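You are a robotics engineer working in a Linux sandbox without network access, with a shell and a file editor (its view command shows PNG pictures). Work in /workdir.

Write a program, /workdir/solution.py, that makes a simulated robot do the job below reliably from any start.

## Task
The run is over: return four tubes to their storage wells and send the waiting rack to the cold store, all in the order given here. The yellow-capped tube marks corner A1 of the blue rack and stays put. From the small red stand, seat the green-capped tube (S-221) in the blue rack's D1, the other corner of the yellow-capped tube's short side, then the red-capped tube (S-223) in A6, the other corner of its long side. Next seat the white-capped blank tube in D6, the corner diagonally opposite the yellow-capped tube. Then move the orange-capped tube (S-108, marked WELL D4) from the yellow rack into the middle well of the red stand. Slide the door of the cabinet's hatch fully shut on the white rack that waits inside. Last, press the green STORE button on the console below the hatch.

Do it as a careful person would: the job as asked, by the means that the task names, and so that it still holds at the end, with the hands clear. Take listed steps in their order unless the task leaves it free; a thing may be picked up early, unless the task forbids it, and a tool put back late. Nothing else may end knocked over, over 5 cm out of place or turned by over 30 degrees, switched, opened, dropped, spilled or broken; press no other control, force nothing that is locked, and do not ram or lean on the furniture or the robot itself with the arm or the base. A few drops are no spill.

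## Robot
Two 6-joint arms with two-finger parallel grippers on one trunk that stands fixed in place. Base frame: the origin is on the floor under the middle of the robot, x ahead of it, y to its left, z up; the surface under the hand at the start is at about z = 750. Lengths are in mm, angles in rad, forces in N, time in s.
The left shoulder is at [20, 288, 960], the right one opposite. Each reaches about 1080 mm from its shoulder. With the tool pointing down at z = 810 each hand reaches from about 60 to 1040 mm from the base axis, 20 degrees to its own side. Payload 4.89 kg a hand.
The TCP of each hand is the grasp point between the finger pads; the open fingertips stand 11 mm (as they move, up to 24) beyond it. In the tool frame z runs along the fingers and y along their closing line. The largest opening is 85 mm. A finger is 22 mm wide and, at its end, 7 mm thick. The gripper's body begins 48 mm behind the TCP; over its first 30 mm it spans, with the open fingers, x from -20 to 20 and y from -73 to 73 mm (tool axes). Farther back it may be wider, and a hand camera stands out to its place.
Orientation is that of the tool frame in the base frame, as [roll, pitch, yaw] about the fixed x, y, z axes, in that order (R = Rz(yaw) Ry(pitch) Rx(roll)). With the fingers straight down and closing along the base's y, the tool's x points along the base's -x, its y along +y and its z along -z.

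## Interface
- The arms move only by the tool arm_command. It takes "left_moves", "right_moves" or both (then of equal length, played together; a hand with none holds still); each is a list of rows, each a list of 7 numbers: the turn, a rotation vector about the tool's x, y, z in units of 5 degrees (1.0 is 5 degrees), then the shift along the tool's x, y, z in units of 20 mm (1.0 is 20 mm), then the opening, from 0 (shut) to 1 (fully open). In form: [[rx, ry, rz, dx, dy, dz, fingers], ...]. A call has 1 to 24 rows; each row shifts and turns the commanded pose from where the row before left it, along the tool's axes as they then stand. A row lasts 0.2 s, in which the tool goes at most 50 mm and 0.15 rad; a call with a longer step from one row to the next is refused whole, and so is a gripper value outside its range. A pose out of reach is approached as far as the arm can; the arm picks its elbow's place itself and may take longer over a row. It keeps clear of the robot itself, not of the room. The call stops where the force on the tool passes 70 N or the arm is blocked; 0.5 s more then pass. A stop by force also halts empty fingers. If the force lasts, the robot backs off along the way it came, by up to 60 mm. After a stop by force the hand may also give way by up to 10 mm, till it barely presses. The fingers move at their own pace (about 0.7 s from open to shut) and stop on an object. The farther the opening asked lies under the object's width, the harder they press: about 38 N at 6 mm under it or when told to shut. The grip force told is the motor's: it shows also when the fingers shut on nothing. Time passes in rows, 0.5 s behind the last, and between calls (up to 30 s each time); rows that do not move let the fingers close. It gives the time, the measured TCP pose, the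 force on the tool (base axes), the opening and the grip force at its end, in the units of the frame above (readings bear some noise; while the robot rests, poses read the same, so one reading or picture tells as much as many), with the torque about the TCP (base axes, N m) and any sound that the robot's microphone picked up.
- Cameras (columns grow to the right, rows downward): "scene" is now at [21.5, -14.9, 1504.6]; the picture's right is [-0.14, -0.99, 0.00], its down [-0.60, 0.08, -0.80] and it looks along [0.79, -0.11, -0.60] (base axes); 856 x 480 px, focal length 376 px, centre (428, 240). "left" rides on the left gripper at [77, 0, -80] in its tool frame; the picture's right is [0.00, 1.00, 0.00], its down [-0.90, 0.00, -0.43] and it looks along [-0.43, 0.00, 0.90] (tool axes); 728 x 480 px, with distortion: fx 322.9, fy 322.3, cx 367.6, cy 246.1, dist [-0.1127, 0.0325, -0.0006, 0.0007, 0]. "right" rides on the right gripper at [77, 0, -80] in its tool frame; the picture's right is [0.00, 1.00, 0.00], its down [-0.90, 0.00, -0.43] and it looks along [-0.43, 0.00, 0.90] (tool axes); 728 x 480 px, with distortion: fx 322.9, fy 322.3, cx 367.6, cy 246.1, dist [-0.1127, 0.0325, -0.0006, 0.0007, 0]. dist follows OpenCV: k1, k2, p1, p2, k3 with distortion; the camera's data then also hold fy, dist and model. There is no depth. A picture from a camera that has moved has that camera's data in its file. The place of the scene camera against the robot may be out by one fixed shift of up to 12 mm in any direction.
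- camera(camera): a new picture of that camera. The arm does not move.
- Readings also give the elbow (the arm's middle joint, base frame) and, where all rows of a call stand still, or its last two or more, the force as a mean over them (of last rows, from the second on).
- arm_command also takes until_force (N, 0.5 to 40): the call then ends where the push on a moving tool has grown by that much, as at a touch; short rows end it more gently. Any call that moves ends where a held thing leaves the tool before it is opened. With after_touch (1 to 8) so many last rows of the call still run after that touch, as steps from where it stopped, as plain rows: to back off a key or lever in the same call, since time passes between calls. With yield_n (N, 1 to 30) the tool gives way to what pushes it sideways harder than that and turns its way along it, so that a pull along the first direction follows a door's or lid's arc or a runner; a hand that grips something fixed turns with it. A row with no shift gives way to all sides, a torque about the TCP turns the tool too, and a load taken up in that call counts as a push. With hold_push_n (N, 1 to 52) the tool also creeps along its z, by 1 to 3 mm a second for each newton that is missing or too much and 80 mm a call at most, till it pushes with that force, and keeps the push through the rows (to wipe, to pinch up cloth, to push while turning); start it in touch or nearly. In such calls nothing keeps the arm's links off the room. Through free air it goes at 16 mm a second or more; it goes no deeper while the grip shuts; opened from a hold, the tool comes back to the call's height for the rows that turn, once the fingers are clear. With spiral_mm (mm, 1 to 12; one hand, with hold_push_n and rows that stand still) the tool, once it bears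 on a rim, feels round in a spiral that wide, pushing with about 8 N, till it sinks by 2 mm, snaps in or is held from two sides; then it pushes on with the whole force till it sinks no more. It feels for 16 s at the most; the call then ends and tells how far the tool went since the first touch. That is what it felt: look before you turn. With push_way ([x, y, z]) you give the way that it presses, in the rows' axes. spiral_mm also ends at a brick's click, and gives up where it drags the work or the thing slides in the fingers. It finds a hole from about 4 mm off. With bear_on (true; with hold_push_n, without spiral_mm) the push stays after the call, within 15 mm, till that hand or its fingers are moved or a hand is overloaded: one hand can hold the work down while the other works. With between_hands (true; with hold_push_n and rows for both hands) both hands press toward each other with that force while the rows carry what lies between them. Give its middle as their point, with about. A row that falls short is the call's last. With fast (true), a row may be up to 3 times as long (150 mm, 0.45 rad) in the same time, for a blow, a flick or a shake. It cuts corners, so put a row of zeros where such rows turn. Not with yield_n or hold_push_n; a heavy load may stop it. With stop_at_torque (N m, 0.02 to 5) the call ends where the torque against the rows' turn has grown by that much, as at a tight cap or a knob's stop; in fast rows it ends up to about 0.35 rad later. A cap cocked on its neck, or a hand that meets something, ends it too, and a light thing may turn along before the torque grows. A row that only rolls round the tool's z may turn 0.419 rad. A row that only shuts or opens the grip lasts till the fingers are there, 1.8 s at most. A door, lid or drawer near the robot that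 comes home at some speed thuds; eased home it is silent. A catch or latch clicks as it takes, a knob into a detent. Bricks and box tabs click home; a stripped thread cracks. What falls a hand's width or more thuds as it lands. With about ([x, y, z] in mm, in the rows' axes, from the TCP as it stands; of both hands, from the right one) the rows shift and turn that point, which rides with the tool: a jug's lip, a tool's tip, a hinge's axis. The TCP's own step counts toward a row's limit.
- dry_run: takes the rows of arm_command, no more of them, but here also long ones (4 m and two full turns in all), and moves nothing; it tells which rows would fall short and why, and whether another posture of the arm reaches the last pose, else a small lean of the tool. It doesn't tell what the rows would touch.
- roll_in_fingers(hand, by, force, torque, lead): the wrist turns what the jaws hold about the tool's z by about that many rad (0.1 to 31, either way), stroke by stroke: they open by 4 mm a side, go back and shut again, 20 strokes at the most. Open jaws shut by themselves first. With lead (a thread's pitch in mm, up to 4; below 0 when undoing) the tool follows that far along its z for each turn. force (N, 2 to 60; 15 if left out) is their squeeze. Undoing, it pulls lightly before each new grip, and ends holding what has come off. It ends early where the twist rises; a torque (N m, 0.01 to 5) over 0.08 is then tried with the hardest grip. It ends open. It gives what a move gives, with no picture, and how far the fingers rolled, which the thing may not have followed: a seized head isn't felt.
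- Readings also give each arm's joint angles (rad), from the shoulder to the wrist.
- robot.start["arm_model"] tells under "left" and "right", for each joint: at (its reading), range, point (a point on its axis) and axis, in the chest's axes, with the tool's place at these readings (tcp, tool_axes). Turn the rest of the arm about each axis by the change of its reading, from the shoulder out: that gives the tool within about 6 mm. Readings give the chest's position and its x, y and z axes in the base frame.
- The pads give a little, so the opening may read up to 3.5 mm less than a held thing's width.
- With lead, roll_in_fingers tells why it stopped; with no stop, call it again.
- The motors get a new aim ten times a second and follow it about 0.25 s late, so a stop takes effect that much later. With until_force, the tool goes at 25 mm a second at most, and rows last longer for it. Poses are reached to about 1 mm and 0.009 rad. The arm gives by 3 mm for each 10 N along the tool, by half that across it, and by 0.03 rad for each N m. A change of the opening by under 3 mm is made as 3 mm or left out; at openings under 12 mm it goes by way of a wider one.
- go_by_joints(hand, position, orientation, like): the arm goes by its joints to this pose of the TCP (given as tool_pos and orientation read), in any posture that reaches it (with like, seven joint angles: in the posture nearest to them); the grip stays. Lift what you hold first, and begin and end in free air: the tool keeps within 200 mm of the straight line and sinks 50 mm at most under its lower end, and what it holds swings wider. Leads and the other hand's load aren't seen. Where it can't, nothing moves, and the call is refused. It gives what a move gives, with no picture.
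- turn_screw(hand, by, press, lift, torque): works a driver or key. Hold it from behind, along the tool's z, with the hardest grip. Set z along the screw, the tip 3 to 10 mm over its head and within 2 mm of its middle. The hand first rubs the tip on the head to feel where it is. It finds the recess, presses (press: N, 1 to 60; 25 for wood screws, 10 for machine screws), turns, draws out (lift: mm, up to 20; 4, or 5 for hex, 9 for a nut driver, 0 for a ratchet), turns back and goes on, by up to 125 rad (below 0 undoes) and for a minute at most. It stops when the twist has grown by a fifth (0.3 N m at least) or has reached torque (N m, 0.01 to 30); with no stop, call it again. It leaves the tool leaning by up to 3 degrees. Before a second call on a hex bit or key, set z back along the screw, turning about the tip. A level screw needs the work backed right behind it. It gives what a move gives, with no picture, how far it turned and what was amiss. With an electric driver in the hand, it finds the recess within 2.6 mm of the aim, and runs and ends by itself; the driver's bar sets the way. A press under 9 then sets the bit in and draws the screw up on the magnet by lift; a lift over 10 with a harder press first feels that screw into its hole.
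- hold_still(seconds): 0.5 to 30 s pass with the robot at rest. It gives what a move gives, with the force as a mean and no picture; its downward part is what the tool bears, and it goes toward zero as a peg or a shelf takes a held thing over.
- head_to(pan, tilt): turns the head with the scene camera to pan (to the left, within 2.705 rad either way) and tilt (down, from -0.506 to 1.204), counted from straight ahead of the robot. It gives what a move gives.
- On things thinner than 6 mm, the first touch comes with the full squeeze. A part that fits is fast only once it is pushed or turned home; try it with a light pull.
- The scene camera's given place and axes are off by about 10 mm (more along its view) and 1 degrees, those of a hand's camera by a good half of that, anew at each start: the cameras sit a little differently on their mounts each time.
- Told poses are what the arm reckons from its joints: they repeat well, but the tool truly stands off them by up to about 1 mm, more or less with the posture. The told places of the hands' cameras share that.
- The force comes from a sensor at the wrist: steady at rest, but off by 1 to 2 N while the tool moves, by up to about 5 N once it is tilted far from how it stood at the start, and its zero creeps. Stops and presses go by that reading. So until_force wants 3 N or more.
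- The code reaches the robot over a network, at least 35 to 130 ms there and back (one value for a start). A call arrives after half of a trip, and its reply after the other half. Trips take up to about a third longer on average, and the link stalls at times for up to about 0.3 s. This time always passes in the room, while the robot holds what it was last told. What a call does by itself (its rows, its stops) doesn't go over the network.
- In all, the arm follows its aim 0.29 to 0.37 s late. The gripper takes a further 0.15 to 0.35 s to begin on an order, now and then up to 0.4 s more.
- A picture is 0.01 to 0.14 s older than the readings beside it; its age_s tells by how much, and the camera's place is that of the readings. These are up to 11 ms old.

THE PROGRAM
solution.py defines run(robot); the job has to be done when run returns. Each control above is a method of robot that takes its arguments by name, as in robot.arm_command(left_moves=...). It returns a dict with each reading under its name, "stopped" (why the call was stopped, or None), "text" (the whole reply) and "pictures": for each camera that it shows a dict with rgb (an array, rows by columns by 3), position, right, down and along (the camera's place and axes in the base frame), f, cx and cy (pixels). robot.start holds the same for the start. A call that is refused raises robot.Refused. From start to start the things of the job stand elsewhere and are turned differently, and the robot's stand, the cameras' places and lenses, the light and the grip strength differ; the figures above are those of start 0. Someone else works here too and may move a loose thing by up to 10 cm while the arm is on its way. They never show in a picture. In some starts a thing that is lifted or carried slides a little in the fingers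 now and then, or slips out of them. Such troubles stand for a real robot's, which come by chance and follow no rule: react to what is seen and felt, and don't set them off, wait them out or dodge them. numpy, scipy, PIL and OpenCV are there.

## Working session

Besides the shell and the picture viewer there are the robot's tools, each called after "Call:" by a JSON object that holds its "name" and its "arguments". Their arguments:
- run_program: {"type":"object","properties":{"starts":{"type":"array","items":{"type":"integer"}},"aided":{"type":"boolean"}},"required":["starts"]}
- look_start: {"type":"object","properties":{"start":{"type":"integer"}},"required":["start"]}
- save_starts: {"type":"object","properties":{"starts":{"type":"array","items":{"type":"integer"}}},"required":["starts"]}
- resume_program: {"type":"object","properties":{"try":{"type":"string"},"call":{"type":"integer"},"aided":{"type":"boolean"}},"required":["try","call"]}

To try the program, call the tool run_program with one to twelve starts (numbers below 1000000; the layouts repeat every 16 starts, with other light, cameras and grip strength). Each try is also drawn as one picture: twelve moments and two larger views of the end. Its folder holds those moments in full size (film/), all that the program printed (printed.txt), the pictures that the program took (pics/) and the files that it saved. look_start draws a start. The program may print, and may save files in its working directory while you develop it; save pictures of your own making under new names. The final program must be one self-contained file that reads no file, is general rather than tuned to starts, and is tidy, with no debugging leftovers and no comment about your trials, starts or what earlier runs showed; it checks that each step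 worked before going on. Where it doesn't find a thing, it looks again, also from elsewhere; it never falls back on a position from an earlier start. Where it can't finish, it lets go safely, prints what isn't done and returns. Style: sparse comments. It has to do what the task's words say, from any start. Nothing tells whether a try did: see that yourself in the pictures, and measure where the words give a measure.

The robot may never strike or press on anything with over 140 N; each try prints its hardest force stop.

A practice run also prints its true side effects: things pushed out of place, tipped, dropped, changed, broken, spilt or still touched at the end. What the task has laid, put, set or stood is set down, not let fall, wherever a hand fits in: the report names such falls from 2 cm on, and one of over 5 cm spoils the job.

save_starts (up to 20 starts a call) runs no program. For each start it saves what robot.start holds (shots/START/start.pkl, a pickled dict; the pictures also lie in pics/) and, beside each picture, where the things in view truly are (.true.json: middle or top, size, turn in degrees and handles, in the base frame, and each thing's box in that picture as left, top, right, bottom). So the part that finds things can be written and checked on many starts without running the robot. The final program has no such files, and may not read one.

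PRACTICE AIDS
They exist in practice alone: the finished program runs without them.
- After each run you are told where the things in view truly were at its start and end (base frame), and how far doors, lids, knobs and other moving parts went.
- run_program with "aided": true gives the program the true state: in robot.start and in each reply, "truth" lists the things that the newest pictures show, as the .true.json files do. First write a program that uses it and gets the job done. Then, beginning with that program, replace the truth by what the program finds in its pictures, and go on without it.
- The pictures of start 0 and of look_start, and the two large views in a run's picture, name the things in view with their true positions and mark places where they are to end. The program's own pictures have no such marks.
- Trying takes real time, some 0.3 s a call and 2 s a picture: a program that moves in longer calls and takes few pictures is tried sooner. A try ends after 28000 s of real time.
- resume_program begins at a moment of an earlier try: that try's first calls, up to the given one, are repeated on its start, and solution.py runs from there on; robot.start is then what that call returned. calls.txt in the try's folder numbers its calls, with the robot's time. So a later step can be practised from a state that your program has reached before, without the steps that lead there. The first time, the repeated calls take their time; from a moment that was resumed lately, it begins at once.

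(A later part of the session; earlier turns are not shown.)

View /workdir/v/sc0.png

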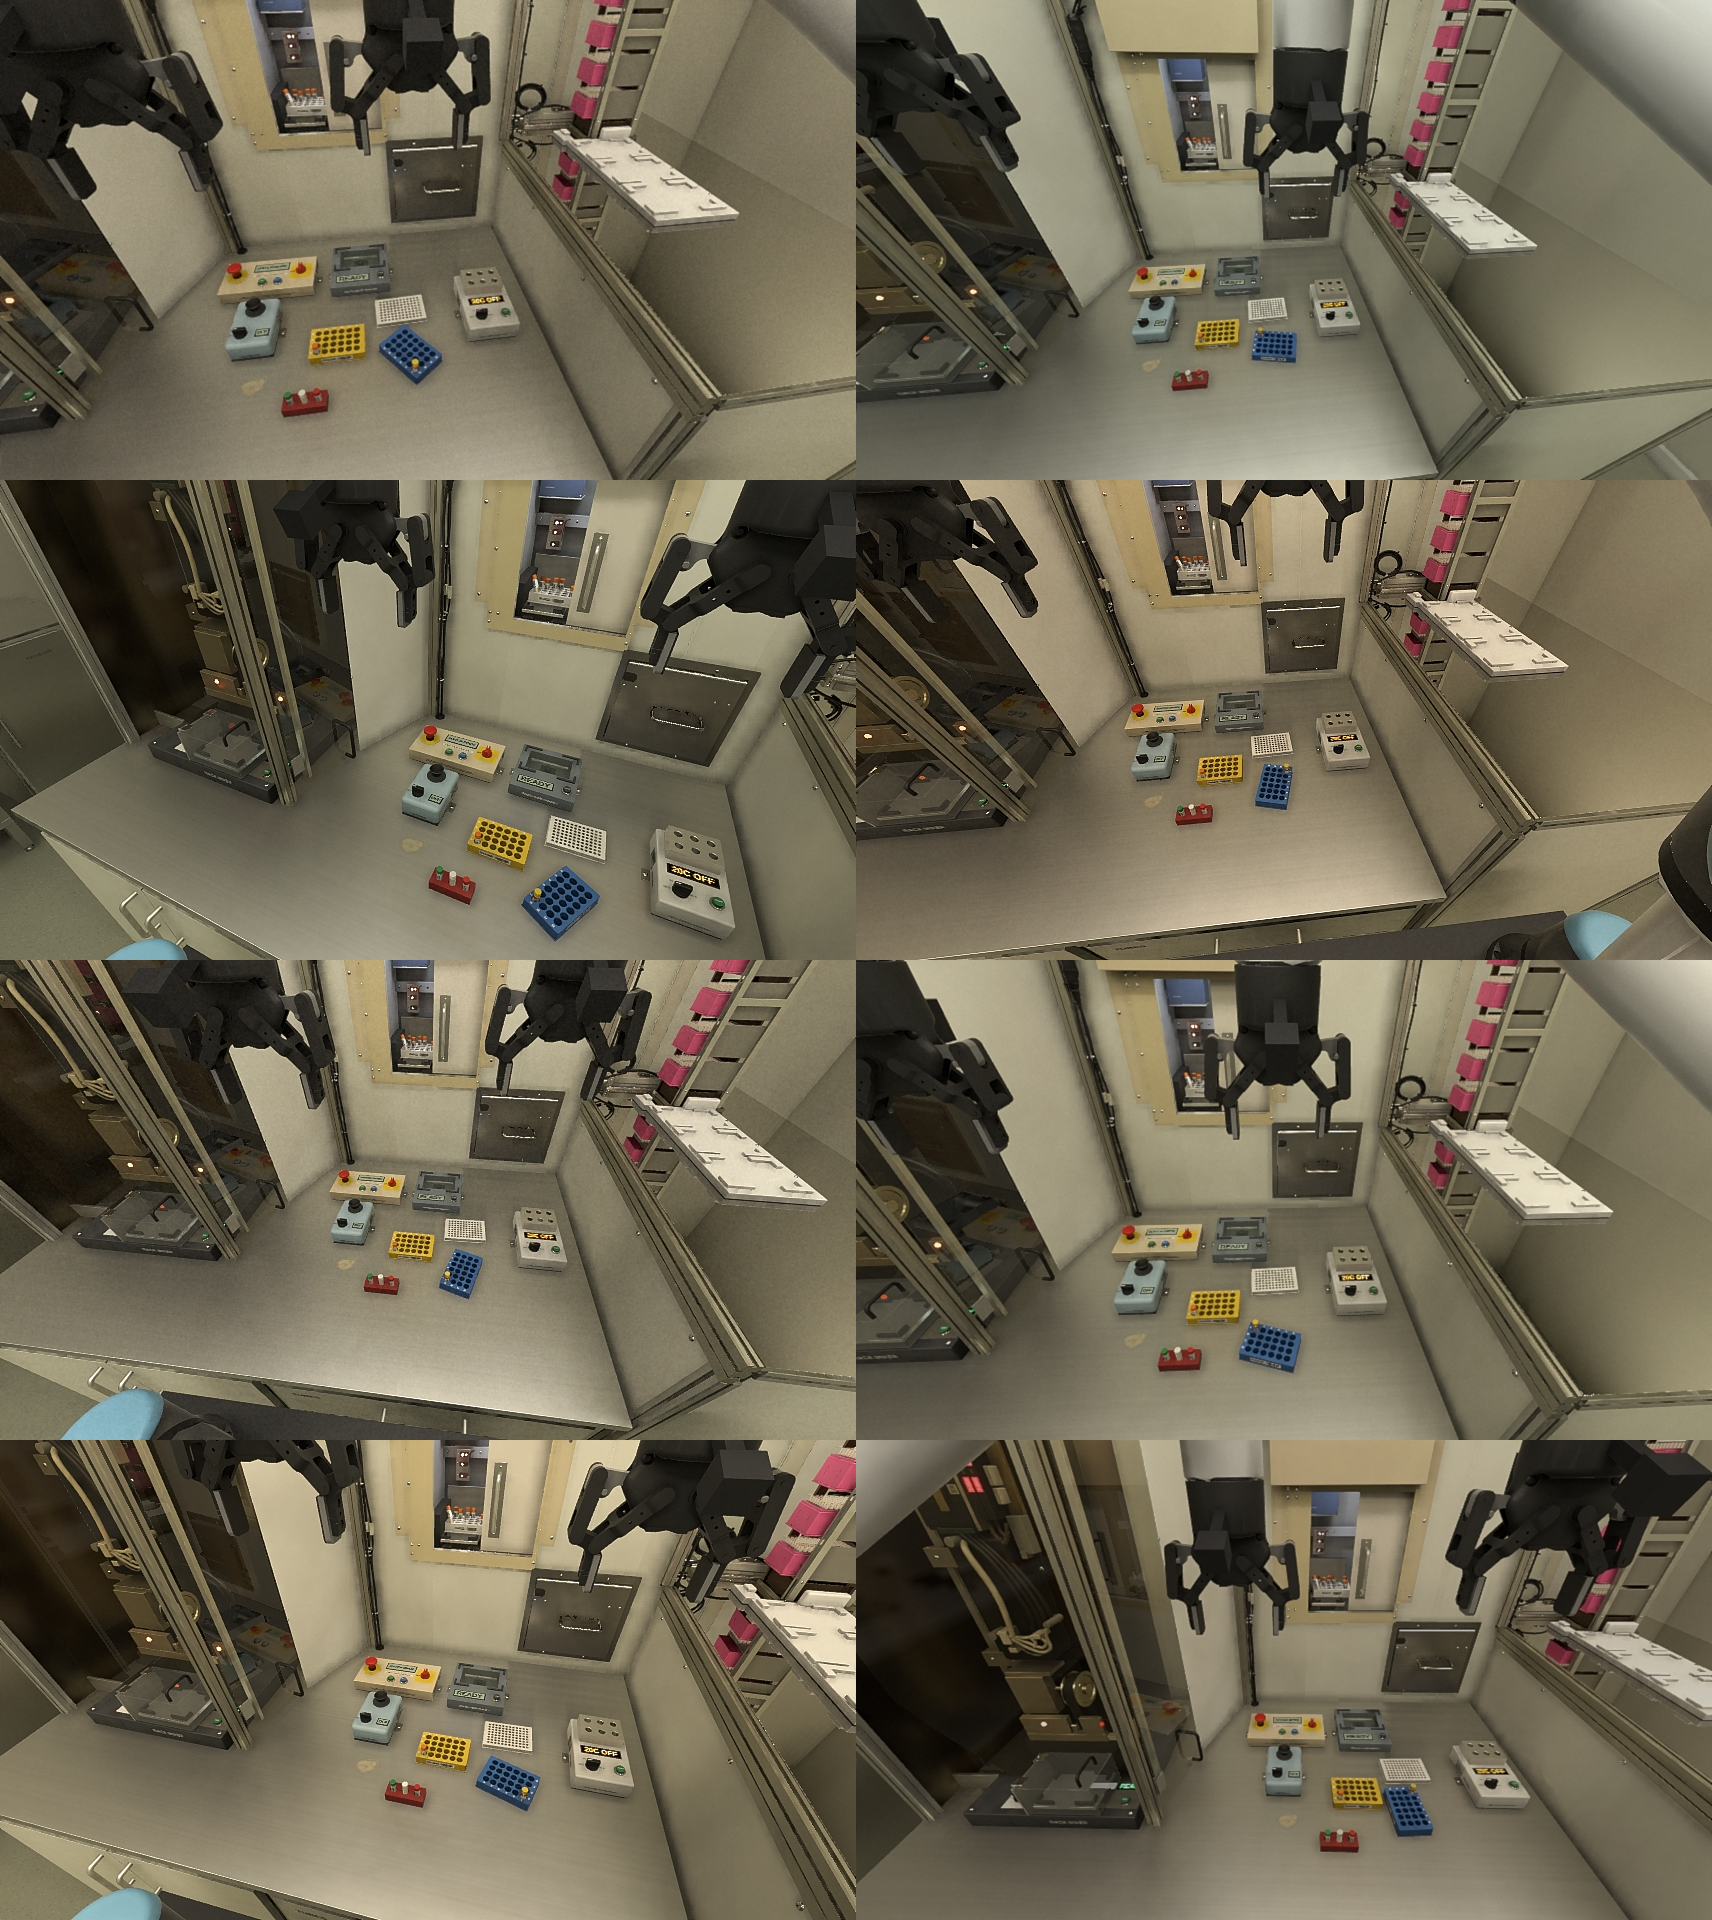

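Call:
{"name": "save_starts", "arguments": {"starts": [16,17,23,39,55,1002,1003,1004,1005,1006,1007,1008,1009,1010,1011,1012,1013,1014,1015,1017]}}

```text
shots/16: start.pkl, pics/000_scene.true.json, pics/000_right.true.json, pics/000_left.true.json
shots/17: start.pkl, pics/000_scene.true.json, pics/000_right.true.json, pics/000_left.true.json
shots/23: start.pkl, pics/000_scene.true.json, pics/000_right.true.json, pics/000_left.true.json
shots/39: start.pkl, pics/000_scene.true.json, pics/000_right.true.json, pics/000_left.true.json
shots/55: start.pkl, pics/000_scene.true.json, pics/000_right.true.json, pics/000_left.true.json
shots/1002: start.pkl, pics/000_scene.true.json, pics/000_right.true.json, pics/000_left.true.json
shots/1003: start.pkl, pics/000_scene.true.json, pics/000_right.true.json, pics/000_left.true.json
shots/1004: start.pkl, pics/000_scene.true.json, pics/000_right.true.json, pics/000_left.true.json
shots/1005: start.pkl, pics/000_scene.true.json, pics/000_right.true.json, pics/000_left.true.json
shots/1006: start.pkl, pics/000_scene.true.json, pics/000_right.true.json, pics/000_left.true.json
shots/1007: start.pkl, pics/000_scene.true.json, pics/000_right.true.json, pics/000_left.true.json
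shots/1008: start.pkl, pics/000_scene.true.json, pics/000_right.true.json, pics/000_left.true.json
shots/1009: start.pkl, pics/000_scene.true.json, pics/000_right.true.json, pics/000_left.true.json
shots/1010: start.pkl, pics/000_scene.true.json, pics/000_right.true.json, pics/000_left.true.json
shots/1011: start.pkl, pics/000_scene.true.json, pics/000_right.true.json, pics/000_left.true.json
shots/1012: start.pkl, pics/000_scene.true.json, pics/000_right.true.json, pics/000_left.true.json
shots/1013: start.pkl, pics/000_scene.true.json, pics/000_right.true.json, pics/000_left.true.json
shots/1014: start.pkl, pics/000_scene.true.json, pics/000_right.true.json, pics/000_left.true.json
shots/1015: start.pkl, pics/000_scene.true.json, pics/000_right.true.json, pics/000_left.true.json
shots/1017: start.pkl, pics/000_scene.true.json, pics/000_right.true.json, pics/000_left.true.json
```

```bash
cd /workdir; cat > summ.py <<'E'
import json,pickle,os
for s in sorted(int(x) for x in os.listdir('shots')):
    if s<16: continue
    st=pickle.load(open(f'shots/{s}/start.pkl','rb'))
    T={t['name']:t for t in json.load(open(f'shots/{s}/pics/000_scene.true.json'))['things']}
    print(s,s%16,st['left_tool_pos'],st['right_tool_pos'],st['head pan, tilt'],st['pictures']['scene']['f'],st['pictures']['left']['f'],st['pictures']['left']['dist'][0],T['blue rack well d-one']['top'],T['store button']['centre'],T.get('hatch sliding door',{}).get('now'))
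E
python3 summ.py
```

```text
16 0 [376.1, 288.4, 1350.0] [375.2, -99.2, 1350.9] [0.126, 0.644] 337.2 322.9 -0.1127 [541.0, -85.0, 753.0] [818.0, 335.0, 799.0] 142.0
17 1 [329.2, 205.9, 1390.2] [378.1, -86.1, 1381.4] [0.14, 0.665] 338.8 322.9 -0.1127 [534.0, 9.0, 753.0] [818.0, 335.0, 799.0] 142.0
23 7 [380.7, 75.3, 1350.2] [327.0, -208.9, 1350.2] [-0.176, 0.63] 391.5 322.9 -0.1127 [603.0, -264.0, 753.0] [818.0, 35.0, 799.0] 142.0
39 7 [383.5, 58.6, 1350.0] [367.9, -299.8, 1349.7] [-0.424, 0.689] 313.2 322.9 -0.1127 [603.0, -264.0, 753.0] [818.0, 35.0, 799.0] 142.0
55 7 [380.0, 76.6, 1350.0] [376.9, -289.2, 1385.3] [-0.44, 0.696] 328.7 322.9 -0.1127 [603.0, -264.0, 753.0] [818.0, 35.0, 799.0] 142.0
1002 10 [362.2, 306.0, 1350.0] [378.2, -86.3, 1349.9] [0.211, 0.635] 325.7 322.9 -0.1127 [556.0, 34.0, 753.0] [818.0, 335.0, 799.0] 142.0
1003 11 [327.0, 209.0, 1349.3] [377.2, -90.8, 1370.8] [0.49, 0.705] 339.5 322.9 -0.1127 [526.0, 22.0, 753.0] [818.0, 335.0, 799.0] 142.0
1004 12 [364.8, 302.9, 1350.2] [384.6, -52.4, 1349.7] [0.211, 0.576] 294.0 322.9 -0.1127 [565.0, -73.0, 753.0] [818.0, 335.0, 799.0] 142.0
1005 13 [361.4, 306.9, 1384.7] [377.1, -90.9, 1349.6] [0.091, 0.585] 307.8 322.9 -0.1127 [450.0, -23.0, 753.0] [818.0, 335.0, 799.0] 142.0
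1006 14 [320.9, 218.0, 1350.0] [386.5, -32.6, 1393.6] [0.464, 0.689] 388.0 322.9 -0.1127 [538.0, -90.0, 753.0] [818.0, 335.0, 799.0] 142.0
1007 15 [314.4, 227.6, 1381.3] [386.8, -26.6, 1349.6] [0.141, 0.602] 379.4 322.9 -0.1127 [574.0, 7.0, 753.0] [818.0, 335.0, 799.0] 142.0
1008 0 [326.2, 210.5, 1350.1] [379.4, -79.5, 1349.4] [-0.079, 0.696] 295.2 322.9 -0.1127 [541.0, -85.0, 753.0] [818.0, 335.0, 799.0] 142.0
1009 1 [363.5, 305.0, 1400.9] [382.2, -68.1, 1349.8] [-0.002, 0.651] 312.9 322.9 -0.1127 [534.0, 9.0, 753.0] [818.0, 335.0, 799.0] 142.0
1010 2 [378.6, 286.0, 1349.6] [385.1, -47.6, 1349.5] [0.133, 0.674] 386.2 322.9 -0.1127 [475.0, -16.0, 753.0] [818.0, 335.0, 799.0] 142.0
1011 3 [376.7, 288.5, 1350.0] [385.6, -42.1, 1348.9] [0.183, 0.653] 293.4 322.9 -0.1127 [588.0, -8.0, 753.0] [818.0, 335.0, 799.0] 142.0
1012 4 [308.2, 236.2, 1408.5] [376.1, -94.5, 1387.5] [0.143, 0.586] 319.8 322.9 -0.1127 [484.0, -33.0, 753.0] [818.0, 335.0, 799.0] 142.0
1013 5 [356.7, 312.7, 1371.1] [386.6, -33.4, 1349.7] [0.161, 0.709] 325.6 322.9 -0.1127 [483.0, 39.0, 753.0] [818.0, 335.0, 799.0] 142.0
1014 6 [318.6, 223.0, 1370.0] [382.3, -64.7, 1389.7] [0.314, 0.595] 377.3 322.9 -0.1127 [567.0, -86.0, 753.0] [818.0, 335.0, 799.0] 142.0
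1015 7 [375.6, 101.1, 1349.3] [361.6, -307.9, 1349.6] [-0.052, 0.705] 324.4 322.9 -0.1127 [603.0, -264.0, 753.0] [818.0, 35.0, 799.0] 142.0
1017 9 [329.1, 205.3, 1349.9] [381.1, -74.8, 1349.4] [0.344, 0.696] 324.2 322.9 -0.1127 [558.0, -79.0, 753.0] [818.0, 335.0, 799.0] 142.0
```

```bash
cd /workdir; mkdir -p dev; cat > dev/base.py <<'E'
import numpy as np, pickle, time
from scipy.spatial.transform import Rotation as Rot
def pose(r,h):
    return np.array(r[h+'_tool_pos'],float), Rot.from_euler('xyz',r[h+'_orientation']).as_matrix()
def down(yaw=0.,pitch=0.):
    return Rot.from_euler('z',yaw).as_matrix()@Rot.from_euler('y',-pitch).as_matrix()@np.diag([-1.,1,-1])
def rows_to(p,R,p1,R1,g,step=40,rstep=0.13):
    w=Rot.from_matrix(R.T@R1).as_rotvec(); d=np.array(p1,float)-p
    n=int(max(1,np.ceil(np.linalg.norm(d)/step),np.ceil(np.linalg.norm(w)/rstep)))
    out=[]
    for i in range(n):
        Ri=R@Rot.from_rotvec(w*i/n).as_matrix()
        out.append([*map(float,np.degrees(w/n)/5),*map(float,Ri.T@d/n/20),float(g)])
    return out
class B:
    def __init__(s,robot):
        s.robot=robot; s.r=robot.start; s.g={'left':1.,'right':1.}; s.shots=[]
    def move(s,h,p1,R1=None,g=None,step=40,**k):
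        p,R=pose(s.r,h)
        if R1 is None: R1=R
        if g is not None: s.g[h]=g
        rows=rows_to(p,R,p1,R1,s.g[h],step)
        for i in range(0,len(rows),24):
            s.r=s.robot.arm_command(**{h+'_moves':rows[i:i+24]},**k)
            if s.r['stopped']: print('STOP',s.r['stopped']); break
        p,R=pose(s.r,h)
        print(h,'t',s.r['time_s'],'err',np.round(p-p1,1),np.round(Rot.from_matrix(R1.T@R).as_rotvec(),4),'F',s.r[h+'_force'],'w',s.r[h+'_gripper_width'],s.r[h+'_finger_force'],list(s.r.get('pictures',{})))
        return s.r
    def shot(s,c,name=''):
        r=s.robot.camera(camera=c); s.shots.append((name,c,r)); return r
    def save(s):
        pickle.dump(s.shots,open('shots.pkl','wb'))
E
cat > dev/e1.py <<'E'
def run(robot):
    b=B(robot)
    b.move('right',[300,-330,1350],down())
    print(b.r['text'])
    b.move('left',[520,120,1100],down()); r=b.shot('left','over'); print(r['text'], r.keys())
    b.move('left',[490,190,880],down()); b.shot('left','stand')
    b.move('left',[470,190,850],down(np.pi/2),g=0.35); b.shot('left','stand2')
    b.move('left',[600,150,880],down()); b.shot('left','yellow')
    b.move('left',[590,-20,880],down()); b.shot('left','blue')
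    b.move('left',[590,-20,1000],down())
    b.move('left',[820,335,1000],down())
    b.move('left',[820,335,900],down()); b.shot('left','console')
    b.move('left',[700,200,1100],down())
    b.move('left',[780,130,1240],down(0,np.pi/2),g=1.); b.shot('left','door')
    print(b.r['text'])
    b.move('left',[900,100,1240],down(0,np.pi/2),g=1.); b.shot('left','door2')
    print(b.r['text'])
    b.shot('scene')
    b.save()
E
cat dev/base.py dev/e1.py > solution.py
```

```text
(no output)
```

Call:
{"name": "run_program", "arguments": {"starts": [0], "aided": true}}

```text
start 0: the program ran to its end; ended at 28 s after 21 calls; force stops 0; side effects: none; picture: runs/003_start0/film.png
truly, at the start (base frame, mm): sample tube middle [470.0, 218.0, 775.0], turned -90.0 degrees; blue rack well d-one top [541.0, -85.0, 753.0], turned 38.0 degrees; sample tube middle [470.0, 162.0, 775.0], turned -90.0 degrees; blue rack well a-six top [579.0, 13.0, 753.0], turned 38.0 degrees; blank tube middle [470.0, 190.0, 775.0], turned -90.0 degrees; blue rack well d-six top [612.0, -30.0, 753.0], turned 38.0 degrees; sample tube middle [583.0, 175.0, 775.0], turned -90.0 degrees; small tube stand centre well top [470.0, 190.0, 753.0], turned -90.0 degrees; hatch sliding door middle [1067.0, -21.0, 1283.0], slid to 142.0 (shut 0.0, open 232.0); store button middle [818.0, 335.0, 799.0], slid to -0.0 (shut 0.0, open 3.0)
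truly, at the end (base frame, mm): sample tube middle [470.0, 218.0, 775.0], turned -90.0 degrees; blue rack well d-one top [541.0, -85.0, 753.0], turned 38.0 degrees; sample tube middle [470.0, 162.0, 775.0], turned -90.0 degrees; blue rack well a-six top [579.0, 13.0, 753.0], turned 38.0 degrees; blank tube middle [470.0, 190.0, 775.0], turned -90.0 degrees; blue rack well d-six top [612.0, -30.0, 753.0], turned 38.0 degrees; sample tube middle [583.0, 175.0, 775.0], turned -90.0 degrees; small tube stand centre well top [470.0, 190.0, 753.0], turned -90.0 degrees; hatch sliding door middle [1067.0, -21.0, 1283.0], slid to 142.0 (shut 0.0, open 232.0); store button middle [818.0, 335.0, 799.0], slid to -0.0 (shut 0.0, open 3.0); expired sample tube middle [508.0, -43.0, 775.0], turned 50.0 degrees; tube cap middle [1127.0, 128.0, 1184.0], turned -76.0 degrees; sample tube middle [1127.0, 128.0, 1162.0], turned -76.0 degrees; sample tube middle [1138.0, 225.0, 1176.0], turned -105.0 degrees; tube rack middle [1156.0, 173.0, 1150.0], turned -92.0 degrees; tube cap middle [1147.0, 234.0, 1195.0], turned -105.0 degrees
truly, parts that move: hatch sliding door slides from 0 (shut) to 232 (open) mm: 142 at the start, 142 to 142 on the way, 142 at the end; store button slides from 0 (shut) to 3 (open) mm: -0 at the start, -0 to -0 on the way, -0 at the end; warmer temperature dial turns from 0 (shut) to 180 (open) degrees: 0 at the start, 0 to 0 on the way, 0 at the end; emergency stop knob slides from 0 (shut) to 6 (open) mm: 0 at the start, 0 to 0 on the way, 0 at the end; fetch button slides from 0 (shut) to 3 (open) mm: -0 at the start, -0 to -0 on the way, -0 at the end; vortexer cup slides from 0 (shut) to 3 (open) mm: -0 at the start, -0 to -0 on the way, -0 at the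 end; cell main switch turns from 0 (shut) to 90 (open) degrees: 90 at the start, 90 to 90 on the way, 90 at the end; vortexer mode dial turns from 0 (shut) to 90 (open) degrees: 0 at the start, 0 to 0 on the way, 0 at the end
016 -0.004   0.0016] F [0.2, -0.5, 0.5] w 85.2 0.1 []
left t 10.2 err [-0.3 -0.6  0. ] [0.0016 0.001  0.0002] F [-0.1, -0.2, 0.9] w 30.0 0.0 []
left t 13.5 err [ 0.1  0.4 -1.1] [-0.0016  0.007  -0.0056] F [-0.5, -0.2, -0.1] w 30.0 0.0 []
left t 15.4 err [-0.6 -0.1  0.5] [-0.0006 -0.002   0.0016] F [-0.2, 0.1, 0.5] w 30.0 0.0 []
left t 16.7 err [-0.7  0.8  0.7] [ 0.0016 -0.003   0.0016] F [-0.6, -0.3, -0.5] w 30.0 0.1 []
left t 19.5 err [ 0.  -0.6 -0.9] [0.0036 0.     0.0016] F [-0.3, -1.6, -0.1] w 30.0 0.0 []
left t 20.8 err [-0.4  0.3 -0.1] [ 0.0016 -0.002   0.0016] F [-0.7, -0.4, 0.3] w 30.0 0.1 []
left t 22.9 err [ 2.  -1.8 -0.6] [-0.0056  0.004  -0.0066] F [0.6, -0.1, -0.1] w 30.0 0.1 []
left t 26.1 err [-0.6  0.3  0.2] [ 0.003   0.0009 -0.0037] F [1.0, 0.1, 4.4] w 85.2 0.0 []
time_s: 26.1
left_tool_pos: [779.4, 130.3, 1240.2]
left_orientation: [-1.817, 1.567, -1.82]
left_force: [1.0, 0.1, 4.4]
left_ft_torque: [0.31, 0.78, 0.01]
left_gripper_width: 85.2
left_finger_force: 0.0
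left_joint angles: [0.302, 0.492, 0.0, 1.595, 3.658, 1.871, 0.003]
left_elbow: [250.0, 353.3, 1334.1]
right_tool_pos: [299.4, -329.8, 1349.6]
right_orientation: [-3.141, 0.0, -3.142]
right_force: [0.3, 0.3, 0.1]
right_ft_torque: [-0.02, 0.06, 0.01]
right_gripper_width: 85.2
right_finger_force: 0.1
right_joint angles: [-0.192, -0.45, 0.0, 1.333, 0.883, 1.571, -0.192]
right_elbow: [-119.8, -378.0, 1342.9]
left joints allow a turn about the tool's z of: [2.967, -2.967]
chest position: [-0.1, 0.0, 960.0]
chest axes: [[1.0, 0.0, 0.0001], [0.0, 1.0, 0.0], [-0.0001, 0.0, 1.0]]
head pan, tilt: [-0.138, 0.646]
left t 27.8 err [0.7 0.3 0.3] [0.002  0.0009 0.0047] F [1.2, -0.2, 4.2] w 85.2 0.2 []
time_s: 27.8
left_tool_pos: [900.7, 100.3, 1240.3]
left_orientation: [1.77, 1.566, 1.768]
left_force: [1.2, -0.2, 4.2]
left_ft_torque: [0.31, 0.74, 0.09]
left_gripper_width: 85.2
left_finger_force: 0.2
left_joint angles: [0.291, 0.764, 0.0, 1.134, 3.47, 1.862, -0.005]
left_elbow: [340.0, 329.1, 1267.0]
right_tool_pos: [299.7, -330.0, 1349.5]
right_orientation: [-3.141, 0.0, -3.142]
right_force: [0.2, 0.3, -0.1]
right_ft_torque: [-0.03, 0.02, 0.0]
right_gripper_width: 85.2
right_finger_force: 0.0
right_joint angles: [-0.192, -0.45, 0.0, 1.333, 0.883, 1.571, -0.192]
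right_elbow: [-119.8, -378.0, 1342.9]
left joints allow a turn about the tool's z of: [2.967, -2.967]
chest position: [0.1, 0.0, 960.0]
chest axes: [[1.0, -0.0001, 0.0], [0.0001, 1.0, 0.0], [0.0, 0.0, 1.0]]
head pan, tilt: [-0.138, 0.646]
```

```bash
cd /workdir; ls runs/003_start0 runs/003_start0/pics; head -30 runs/003_start0/printed.txt | cut -c1-200; head -8 runs/003_start0/calls.txt | cut -c1-200; python3 -c "
import cv2,numpy as np,glob
f=sorted(glob.glob('runs/003_start0/pics/*left.png'))
print(f)
ims=[cv2.imread(x) for x in f][-8:]
cv2.imwrite('v/a.png',np.vstack([np.hstack(ims[i:i+2]) for i in range(0,8,2)]))
"
```

```text
runs/003_start0:
calls.txt
film
film.png
pics
printed.txt
shots.pkl
solution.py

runs/003_start0/pics:
000_left.json
000_left.png
000_right.json
000_right.png
000_scene.json
000_scene.png
003_left.json
003_left.png
006_left.json
006_left.png
008_left.json
008_left.png
011_left.json
011_left.png
013_left.json
013_left.png
018_left.json
018_left.png
022_left.json
022_left.png
024_left.json
024_left.png
025_scene.json
025_scene.png
right t 2.4 err [-0.7  0.2 -0.6] [-0.0016 -0.      0.0004] F [0.4, -0.2, -0.1] w 85.2 0.1 []
time_s: 2.4
left_tool_pos: [334.7, 196.8, 1350.1]
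left_orientation: [3.14, 0.0, 3.142]
left_force: [0.3, -0.2, 0.5]
left_ft_torque: [0.03, 0.04, 0.0]
left_gripper_width: 85.2
left_finger_force: 0.1
left_joint angles: [0.295, -0.232, 0.0, 1.211, 0.979, 1.573, 0.295]
left_elbow: [-36.0, 442.2, 1374.0]
right_tool_pos: [299.3, -329.8, 1349.4]
right_orientation: [3.14, 0.0, -3.142]
right_force: [0.4, -0.2, -0.1]
right_ft_torque: [0.03, 0.06, -0.01]
right_gripper_width: 85.2
right_finger_force: 0.1
right_joint angles: [-0.194, -0.452, 0.0, 1.333, 0.883, 1.569, -0.194]
right_elbow: [-120.9, -377.1, 1342.1]
right joints allow a turn about the tool's z of: [3.142, -2.793]
chest position: [0.0, 0.0, 960.0]
chest axes: [[1.0, -0.0001, 0.0], [0.0001, 1.0, 0.0], [0.0, 0.0, 1.0]]
head pan, tilt: [-0.138, 0.646]
left t 4.9 err [-0.7 -0.3 -0.3] [-0.0036  0.002  -0.0004] F [-0.3, -0.2, 1.2] w 85.2 0.2 []
taken dict_keys(['stopped', 'text', 'taken', 'truth', 'pictures'])
left t 6.8 err [ 1.5 -0.4 -0.4] [ 0.0016 -0.004   0.0016] F [0.2, -0.5, 0.5] w 85.2 0.1 []
left t 10.2 err [-0.3 -0.6  0. ] [0.0016 0.001  0.0002] F [-0.1, -0.2, 0.9] w 30.0 0.0 []
left t 13.5 err [ 0.1  0.4 -1.1] [-0.0016  0.007  -0.0056] F [-0.5, -0.2, -0.1] w 30.0 0.0 []
left t 15.4 err [-0.6 -0.1  0.5] [-0.0006 -0.002   0.0016] F [-0.2, 0.1, 0.5] w 30.0 0.0 []
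left t 16.7 err [-0.7  0.8  0.7] [ 0.0016 -0.003   0.0016] F [-0.6, -0.3, -0.5] w 30.0 0.1 []
left t 19.5 err [ 0.  -0.6 -0.9] [0.0036 0.     0.0016] F [-0.3, -1.6, -0.1] w 30.0 0.0 []
1 2.4 s arm_command
2 4.9 s arm_command
3 4.9 s camera
4 6.8 s arm_command
5 6.8 s camera
6 10.2 s arm_command
7 10.3 s camera
8 13.5 s arm_command
['runs/003_start0/pics/000_left.png', 'runs/003_start0/pics/003_left.png', 'runs/003_start0/pics/006_left.png', 'runs/003_start0/pics/008_left.png', 'runs/003_start0/pics/011_left.png', 'runs/003_start0/pics/013_left.png', 'runs/003_start0/pics/018_left.png', 'runs/003_start0/pics/022_left.png', 'runs/003_start0/pics/024_left.png']
```

View /workdir/v/a.png

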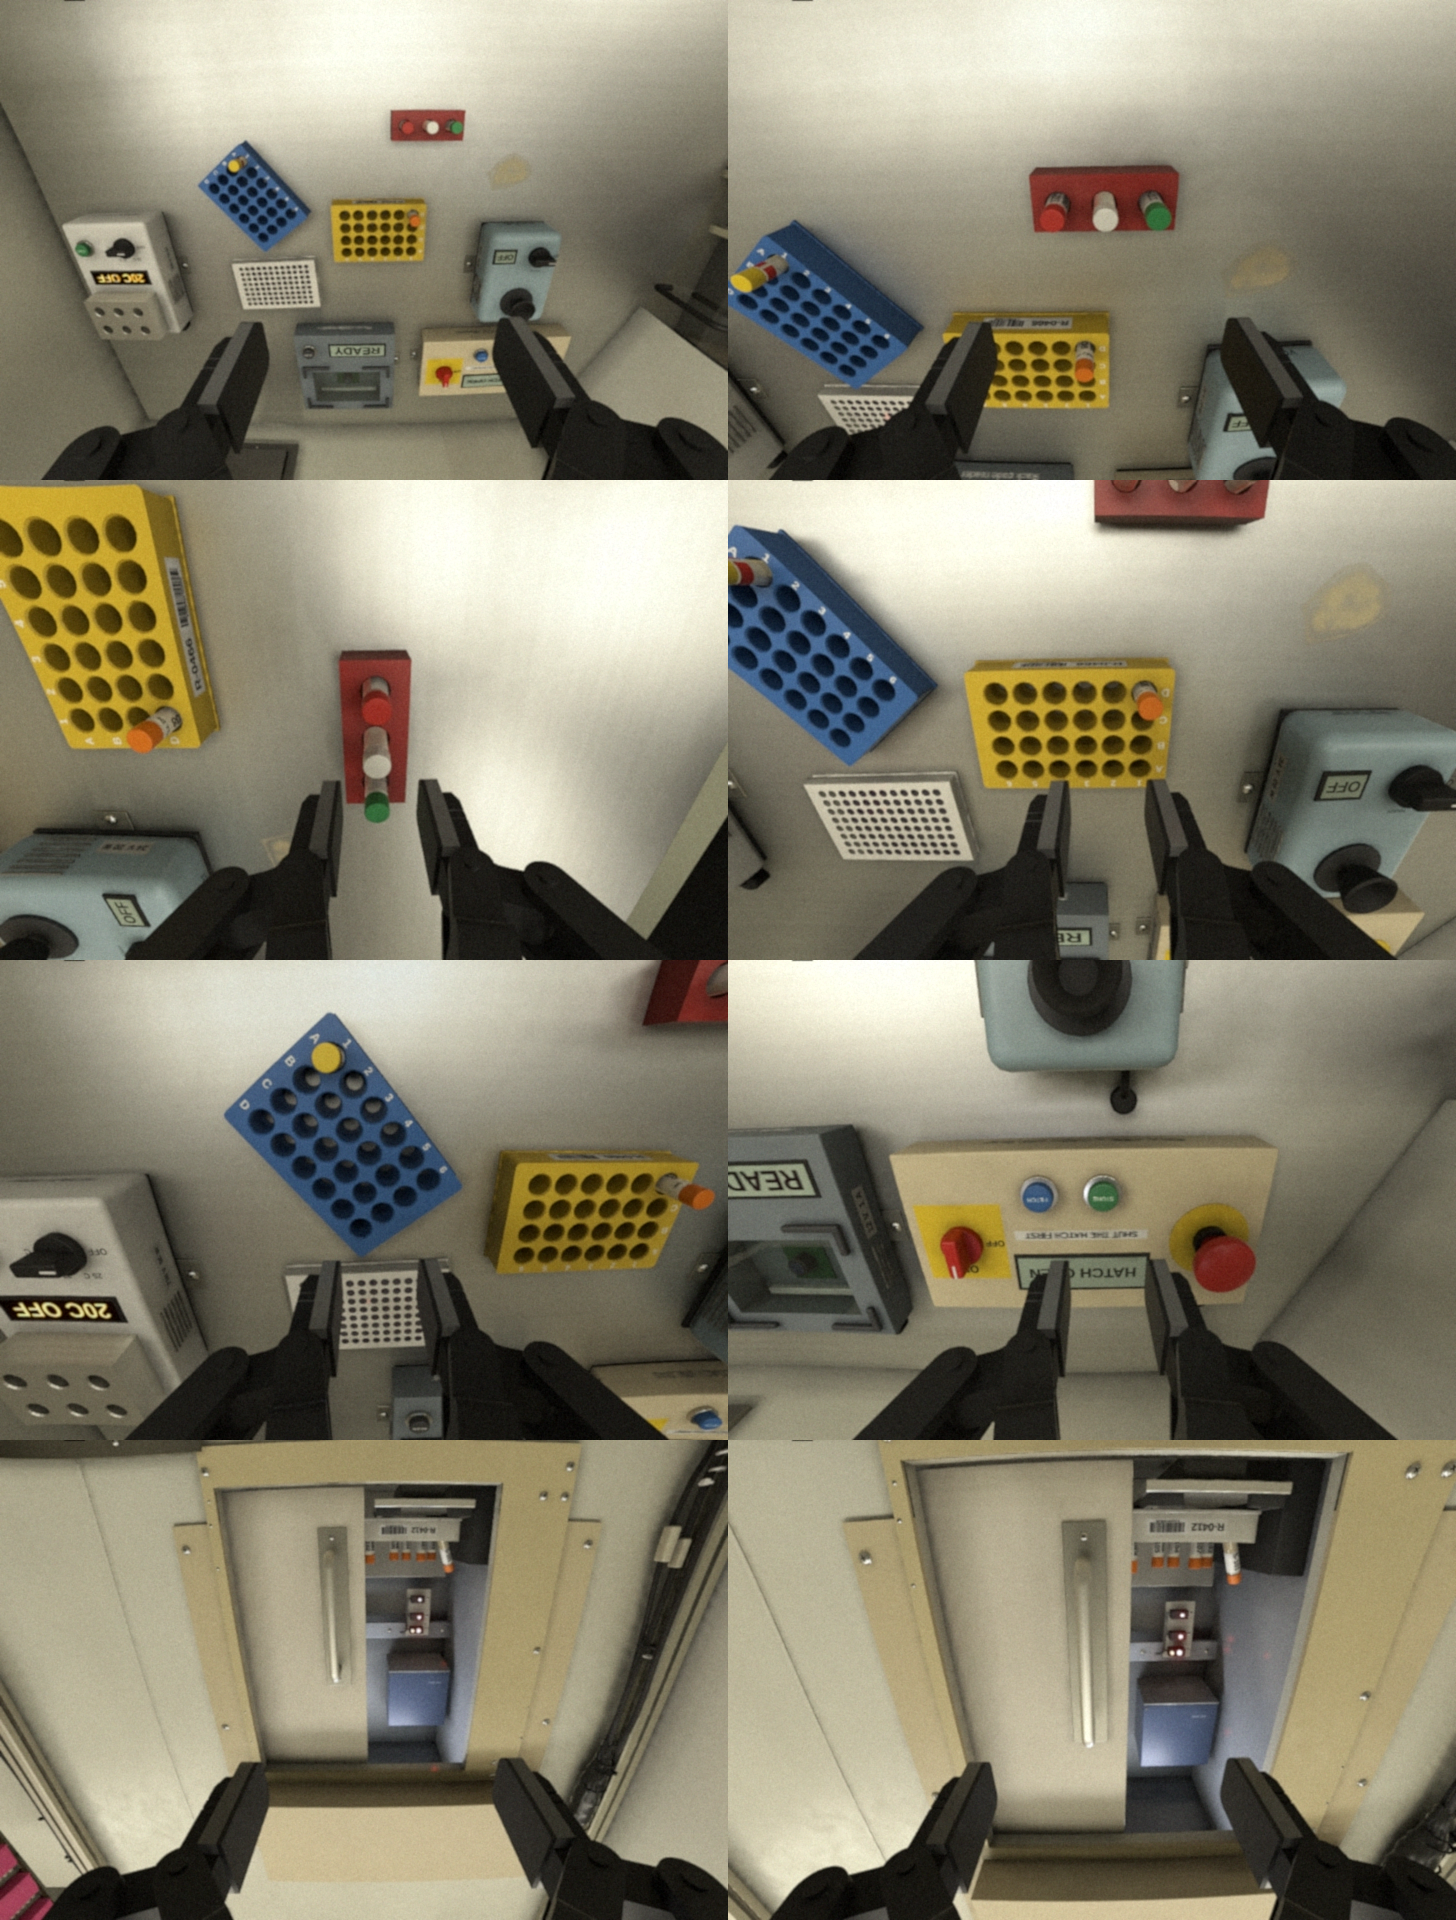

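```bash
cd /workdir; python3 -c "
import cv2,numpy as np
P='runs/003_start0/pics/'
def c(n,x,y,w,h,s): return cv2.resize(cv2.imread(P+n+'_left.png')[y:y+h,x:x+w],None,fx=s,fy=s,interpolation=cv2.INTER_CUBIC)
a=np.hstack([c('006',290,140,180,120,4),c('006',0,210,180,120,4)])
b=np.hstack([c('008',290,160,180,180,4),c('008',60,120,180,180,4)])
cv2.imwrite('v/a.png',np.vstack([a,b]))
"; python3 - <<'E'
import pickle
S=pickle.load(open('/workdir/runs/003_start0/shots.pkl','rb'))
seen=set()
for n,c,r in S:
    for t in r['truth']['things'] if isinstance(r['truth'],dict) else r['truth']:
        k=(t['name'],tuple(t.get('centre',t.get('top'))))
        if k not in seen:
            seen.add(k); t.pop('box',0); t.pop('boxes',0); print(n,t)
print(S[0][2]['taken'], S[0][2]['pictures']['left'].keys())
E
```

```text
over {'name': 'sample tube', 'centre': [470.0, 218.0, 775.0], 'size': [12.0, 12.0, 44.0], 'yaw': -90.0, 'tilt': 0, 'foot_top_z': [753.0, 797.0]}
over {'name': 'blue rack well d-one', 'top': [541.0, -85.0, 753.0], 'size': [15.0, 15.0], 'yaw': 38.0}
over {'name': 'sample tube', 'centre': [470.0, 162.0, 775.0], 'size': [12.0, 12.0, 44.0], 'yaw': -90.0, 'tilt': 0, 'foot_top_z': [753.0, 797.0]}
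over {'name': 'blue rack well a-six', 'top': [579.0, 13.0, 753.0], 'size': [15.0, 15.0], 'yaw': 38.0}
over {'name': 'blank tube', 'centre': [470.0, 190.0, 775.0], 'size': [12.0, 12.0, 44.0], 'yaw': -90.0, 'tilt': 0, 'foot_top_z': [753.0, 797.0]}
over {'name': 'blue rack well d-six', 'top': [612.0, -30.0, 753.0], 'size': [15.0, 15.0], 'yaw': 38.0}
over {'name': 'sample tube', 'centre': [583.0, 175.0, 775.0], 'size': [12.0, 12.0, 44.0], 'yaw': -90.0, 'tilt': 0, 'foot_top_z': [753.0, 797.0]}
over {'name': 'small tube stand centre well', 'top': [470.0, 190.0, 753.0], 'size': [15.0, 15.0], 'yaw': -90.0}
over {'name': 'hatch sliding door', 'centre': [1067.0, -21.0, 1283.0], 'handles': [[1021.0, 89.0, 1240.0]], 'moves': 'slides', 'axis': [0.0, -1.0, 0.0], 'now': 142.0, 'shut_open': [0.0, 232.0]}
over {'name': 'store button', 'centre': [818.0, 335.0, 799.0], 'handles': [[818.0, 335.0, 802.0]], 'moves': 'slides', 'axis': [0.0, 0.0, -1.0], 'now': -0.0, 'shut_open': [0.0, 3.0]}
over {'name': 'expired sample tube', 'centre': [508.0, -43.0, 775.0], 'size': [12.0, 12.0, 44.0], 'yaw': 50.0, 'tilt': 0, 'foot_top_z': [753.0, 797.0]}
over {'name': 'tube cap', 'centre': [470.0, 162.0, 797.0], 'size': [14.0, 14.0, 10.0], 'yaw': -90.0, 'tilt': 0, 'foot_top_z': [792.0, 802.0]}
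over {'name': 'tube cap', 'centre': [583.0, 175.0, 797.0], 'size': [14.0, 14.0, 10.0], 'yaw': -90.0, 'tilt': 0, 'foot_top_z': [792.0, 802.0]}
over {'name': 'tube cap', 'centre': [470.0, 190.0, 797.0], 'size': [14.0, 14.0, 10.0], 'yaw': -90.0, 'tilt': 0, 'foot_top_z': [792.0, 802.0]}
over {'name': 'tube cap', 'centre': [470.0, 218.0, 797.0], 'size': [14.0, 14.0, 10.0], 'yaw': -90.0, 'tilt': 0, 'foot_top_z': [792.0, 802.0]}
over {'name': 'tube cap', 'centre': [508.0, -43.0, 797.0], 'size': [14.0, 14.0, 10.0], 'yaw': 50.0, 'tilt': 0, 'foot_top_z': [792.0, 802.0]}
stand {'name': 'small tube stand', 'centre': [470.0, 190.0, 762.0], 'size': [88.0, 36.0, 24.0], 'yaw': -90.0, 'tilt': 0, 'foot_top_z': [750.0, 774.0]}
stand2 {'name': 'tube rack', 'centre': [610.0, 130.0, 763.0], 'size': [128.0, 86.0, 26.0], 'yaw': -90.0, 'tilt': 0, 'foot_top_z': [750.0, 776.0]}
blue {'name': 'tube rack', 'centre': [560.0, -36.0, 763.0], 'size': [128.0, 86.0, 26.0], 'yaw': 38.0, 'tilt': 0, 'foot_top_z': [750.0, 776.0]}
blue {'name': 'microplate cover', 'centre': [698.0, -25.0, 762.0], 'size': [129.0, 87.0, 9.0], 'yaw': -88.0, 'tilt': 0, 'foot_top_z': [757.0, 766.0]}
blue {'name': 'used microplate', 'centre': [698.0, -25.0, 757.0], 'size': [128.0, 86.0, 14.0], 'yaw': -88.0, 'tilt': 0, 'foot_top_z': [750.0, 764.0]}
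console {'name': 'fetch button', 'centre': [818.0, 295.0, 799.0], 'handles': [[818.0, 295.0, 802.0]], 'moves': 'slides', 'axis': [0.0, 0.0, -1.0], 'now': -0.0, 'shut_open': [0.0, 3.0]}
console {'name': 'emergency stop knob', 'centre': [855.0, 408.0, 819.0], 'handles': [[855.0, 408.0, 823.0]], 'moves': 'slides', 'axis': [0.0, 0.0, -1.0], 'now': 0.0, 'shut_open': [0.0, 6.0]}
console {'name': 'vortexer cup', 'centre': [705.0, 325.0, 824.0], 'moves': 'slides', 'axis': [0.0, 0.0, -1.0], 'now': -0.0, 'shut_open': [0.0, 3.0]}
console {'name': 'cell main switch', 'centre': [855.0, 238.0, 801.0], 'handles': [[855.0, 238.0, 807.0]], 'moves': 'turns', 'axis': [0.0, 0.0, -1.0], 'pivot': [855.0, 238.0, 792.0], 'now': 90.0, 'shut_open': [0.0, 90.0]}
console {'name': 'vortexer mode dial', 'centre': [632.0, 342.0, 817.0], 'handles': [[632.0, 342.0, 823.0]], 'moves': 'turns', 'axis': [0.0, 0.0, -1.0], 'pivot': [632.0, 342.0, 808.0], 'now': 0.0, 'shut_open': [0.0, 90.0]}
door {'name': 'tube cap', 'centre': [1127.0, 128.0, 1184.0], 'size': [14.0, 14.0, 10.0], 'yaw': -76.0, 'tilt': 0, 'foot_top_z': [1179.0, 1189.0]}
door {'name': 'sample tube', 'centre': [1127.0, 128.0, 1162.0], 'size': [12.0, 12.0, 44.0], 'yaw': -76.0, 'tilt': 0, 'foot_top_z': [1140.0, 1184.0]}
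door {'name': 'sample tube', 'centre': [1138.0, 225.0, 1176.0], 'size': [12.0, 12.0, 44.0], 'yaw': -105.0, 'tilt': 34, 'foot_top_z': [1154.0, 1199.0]}
door {'name': 'tube cap', 'centre': [1147.0, 234.0, 1195.0], 'size': [14.0, 14.0, 10.0], 'yaw': -105.0, 'tilt': 34, 'foot_top_z': [1185.0, 1205.0]}
door {'name': 'tube rack', 'centre': [1156.0, 173.0, 1150.0], 'size': [128.0, 86.0, 26.0], 'yaw': -92.0, 'tilt': 0, 'foot_top_z': [1137.0, 1163.0]}
door {'name': 'tube cap', 'centre': [1167.0, 199.0, 1184.0], 'size': [14.0, 14.0, 10.0], 'yaw': -107.0, 'tilt': 0, 'foot_top_z': [1179.0, 1189.0]}
 dict_keys(['position', 'right', 'down', 'along', 'f', 'cx', 'cy', 'fy', 'dist', 'model', 'age_s', 'rgb'])
```

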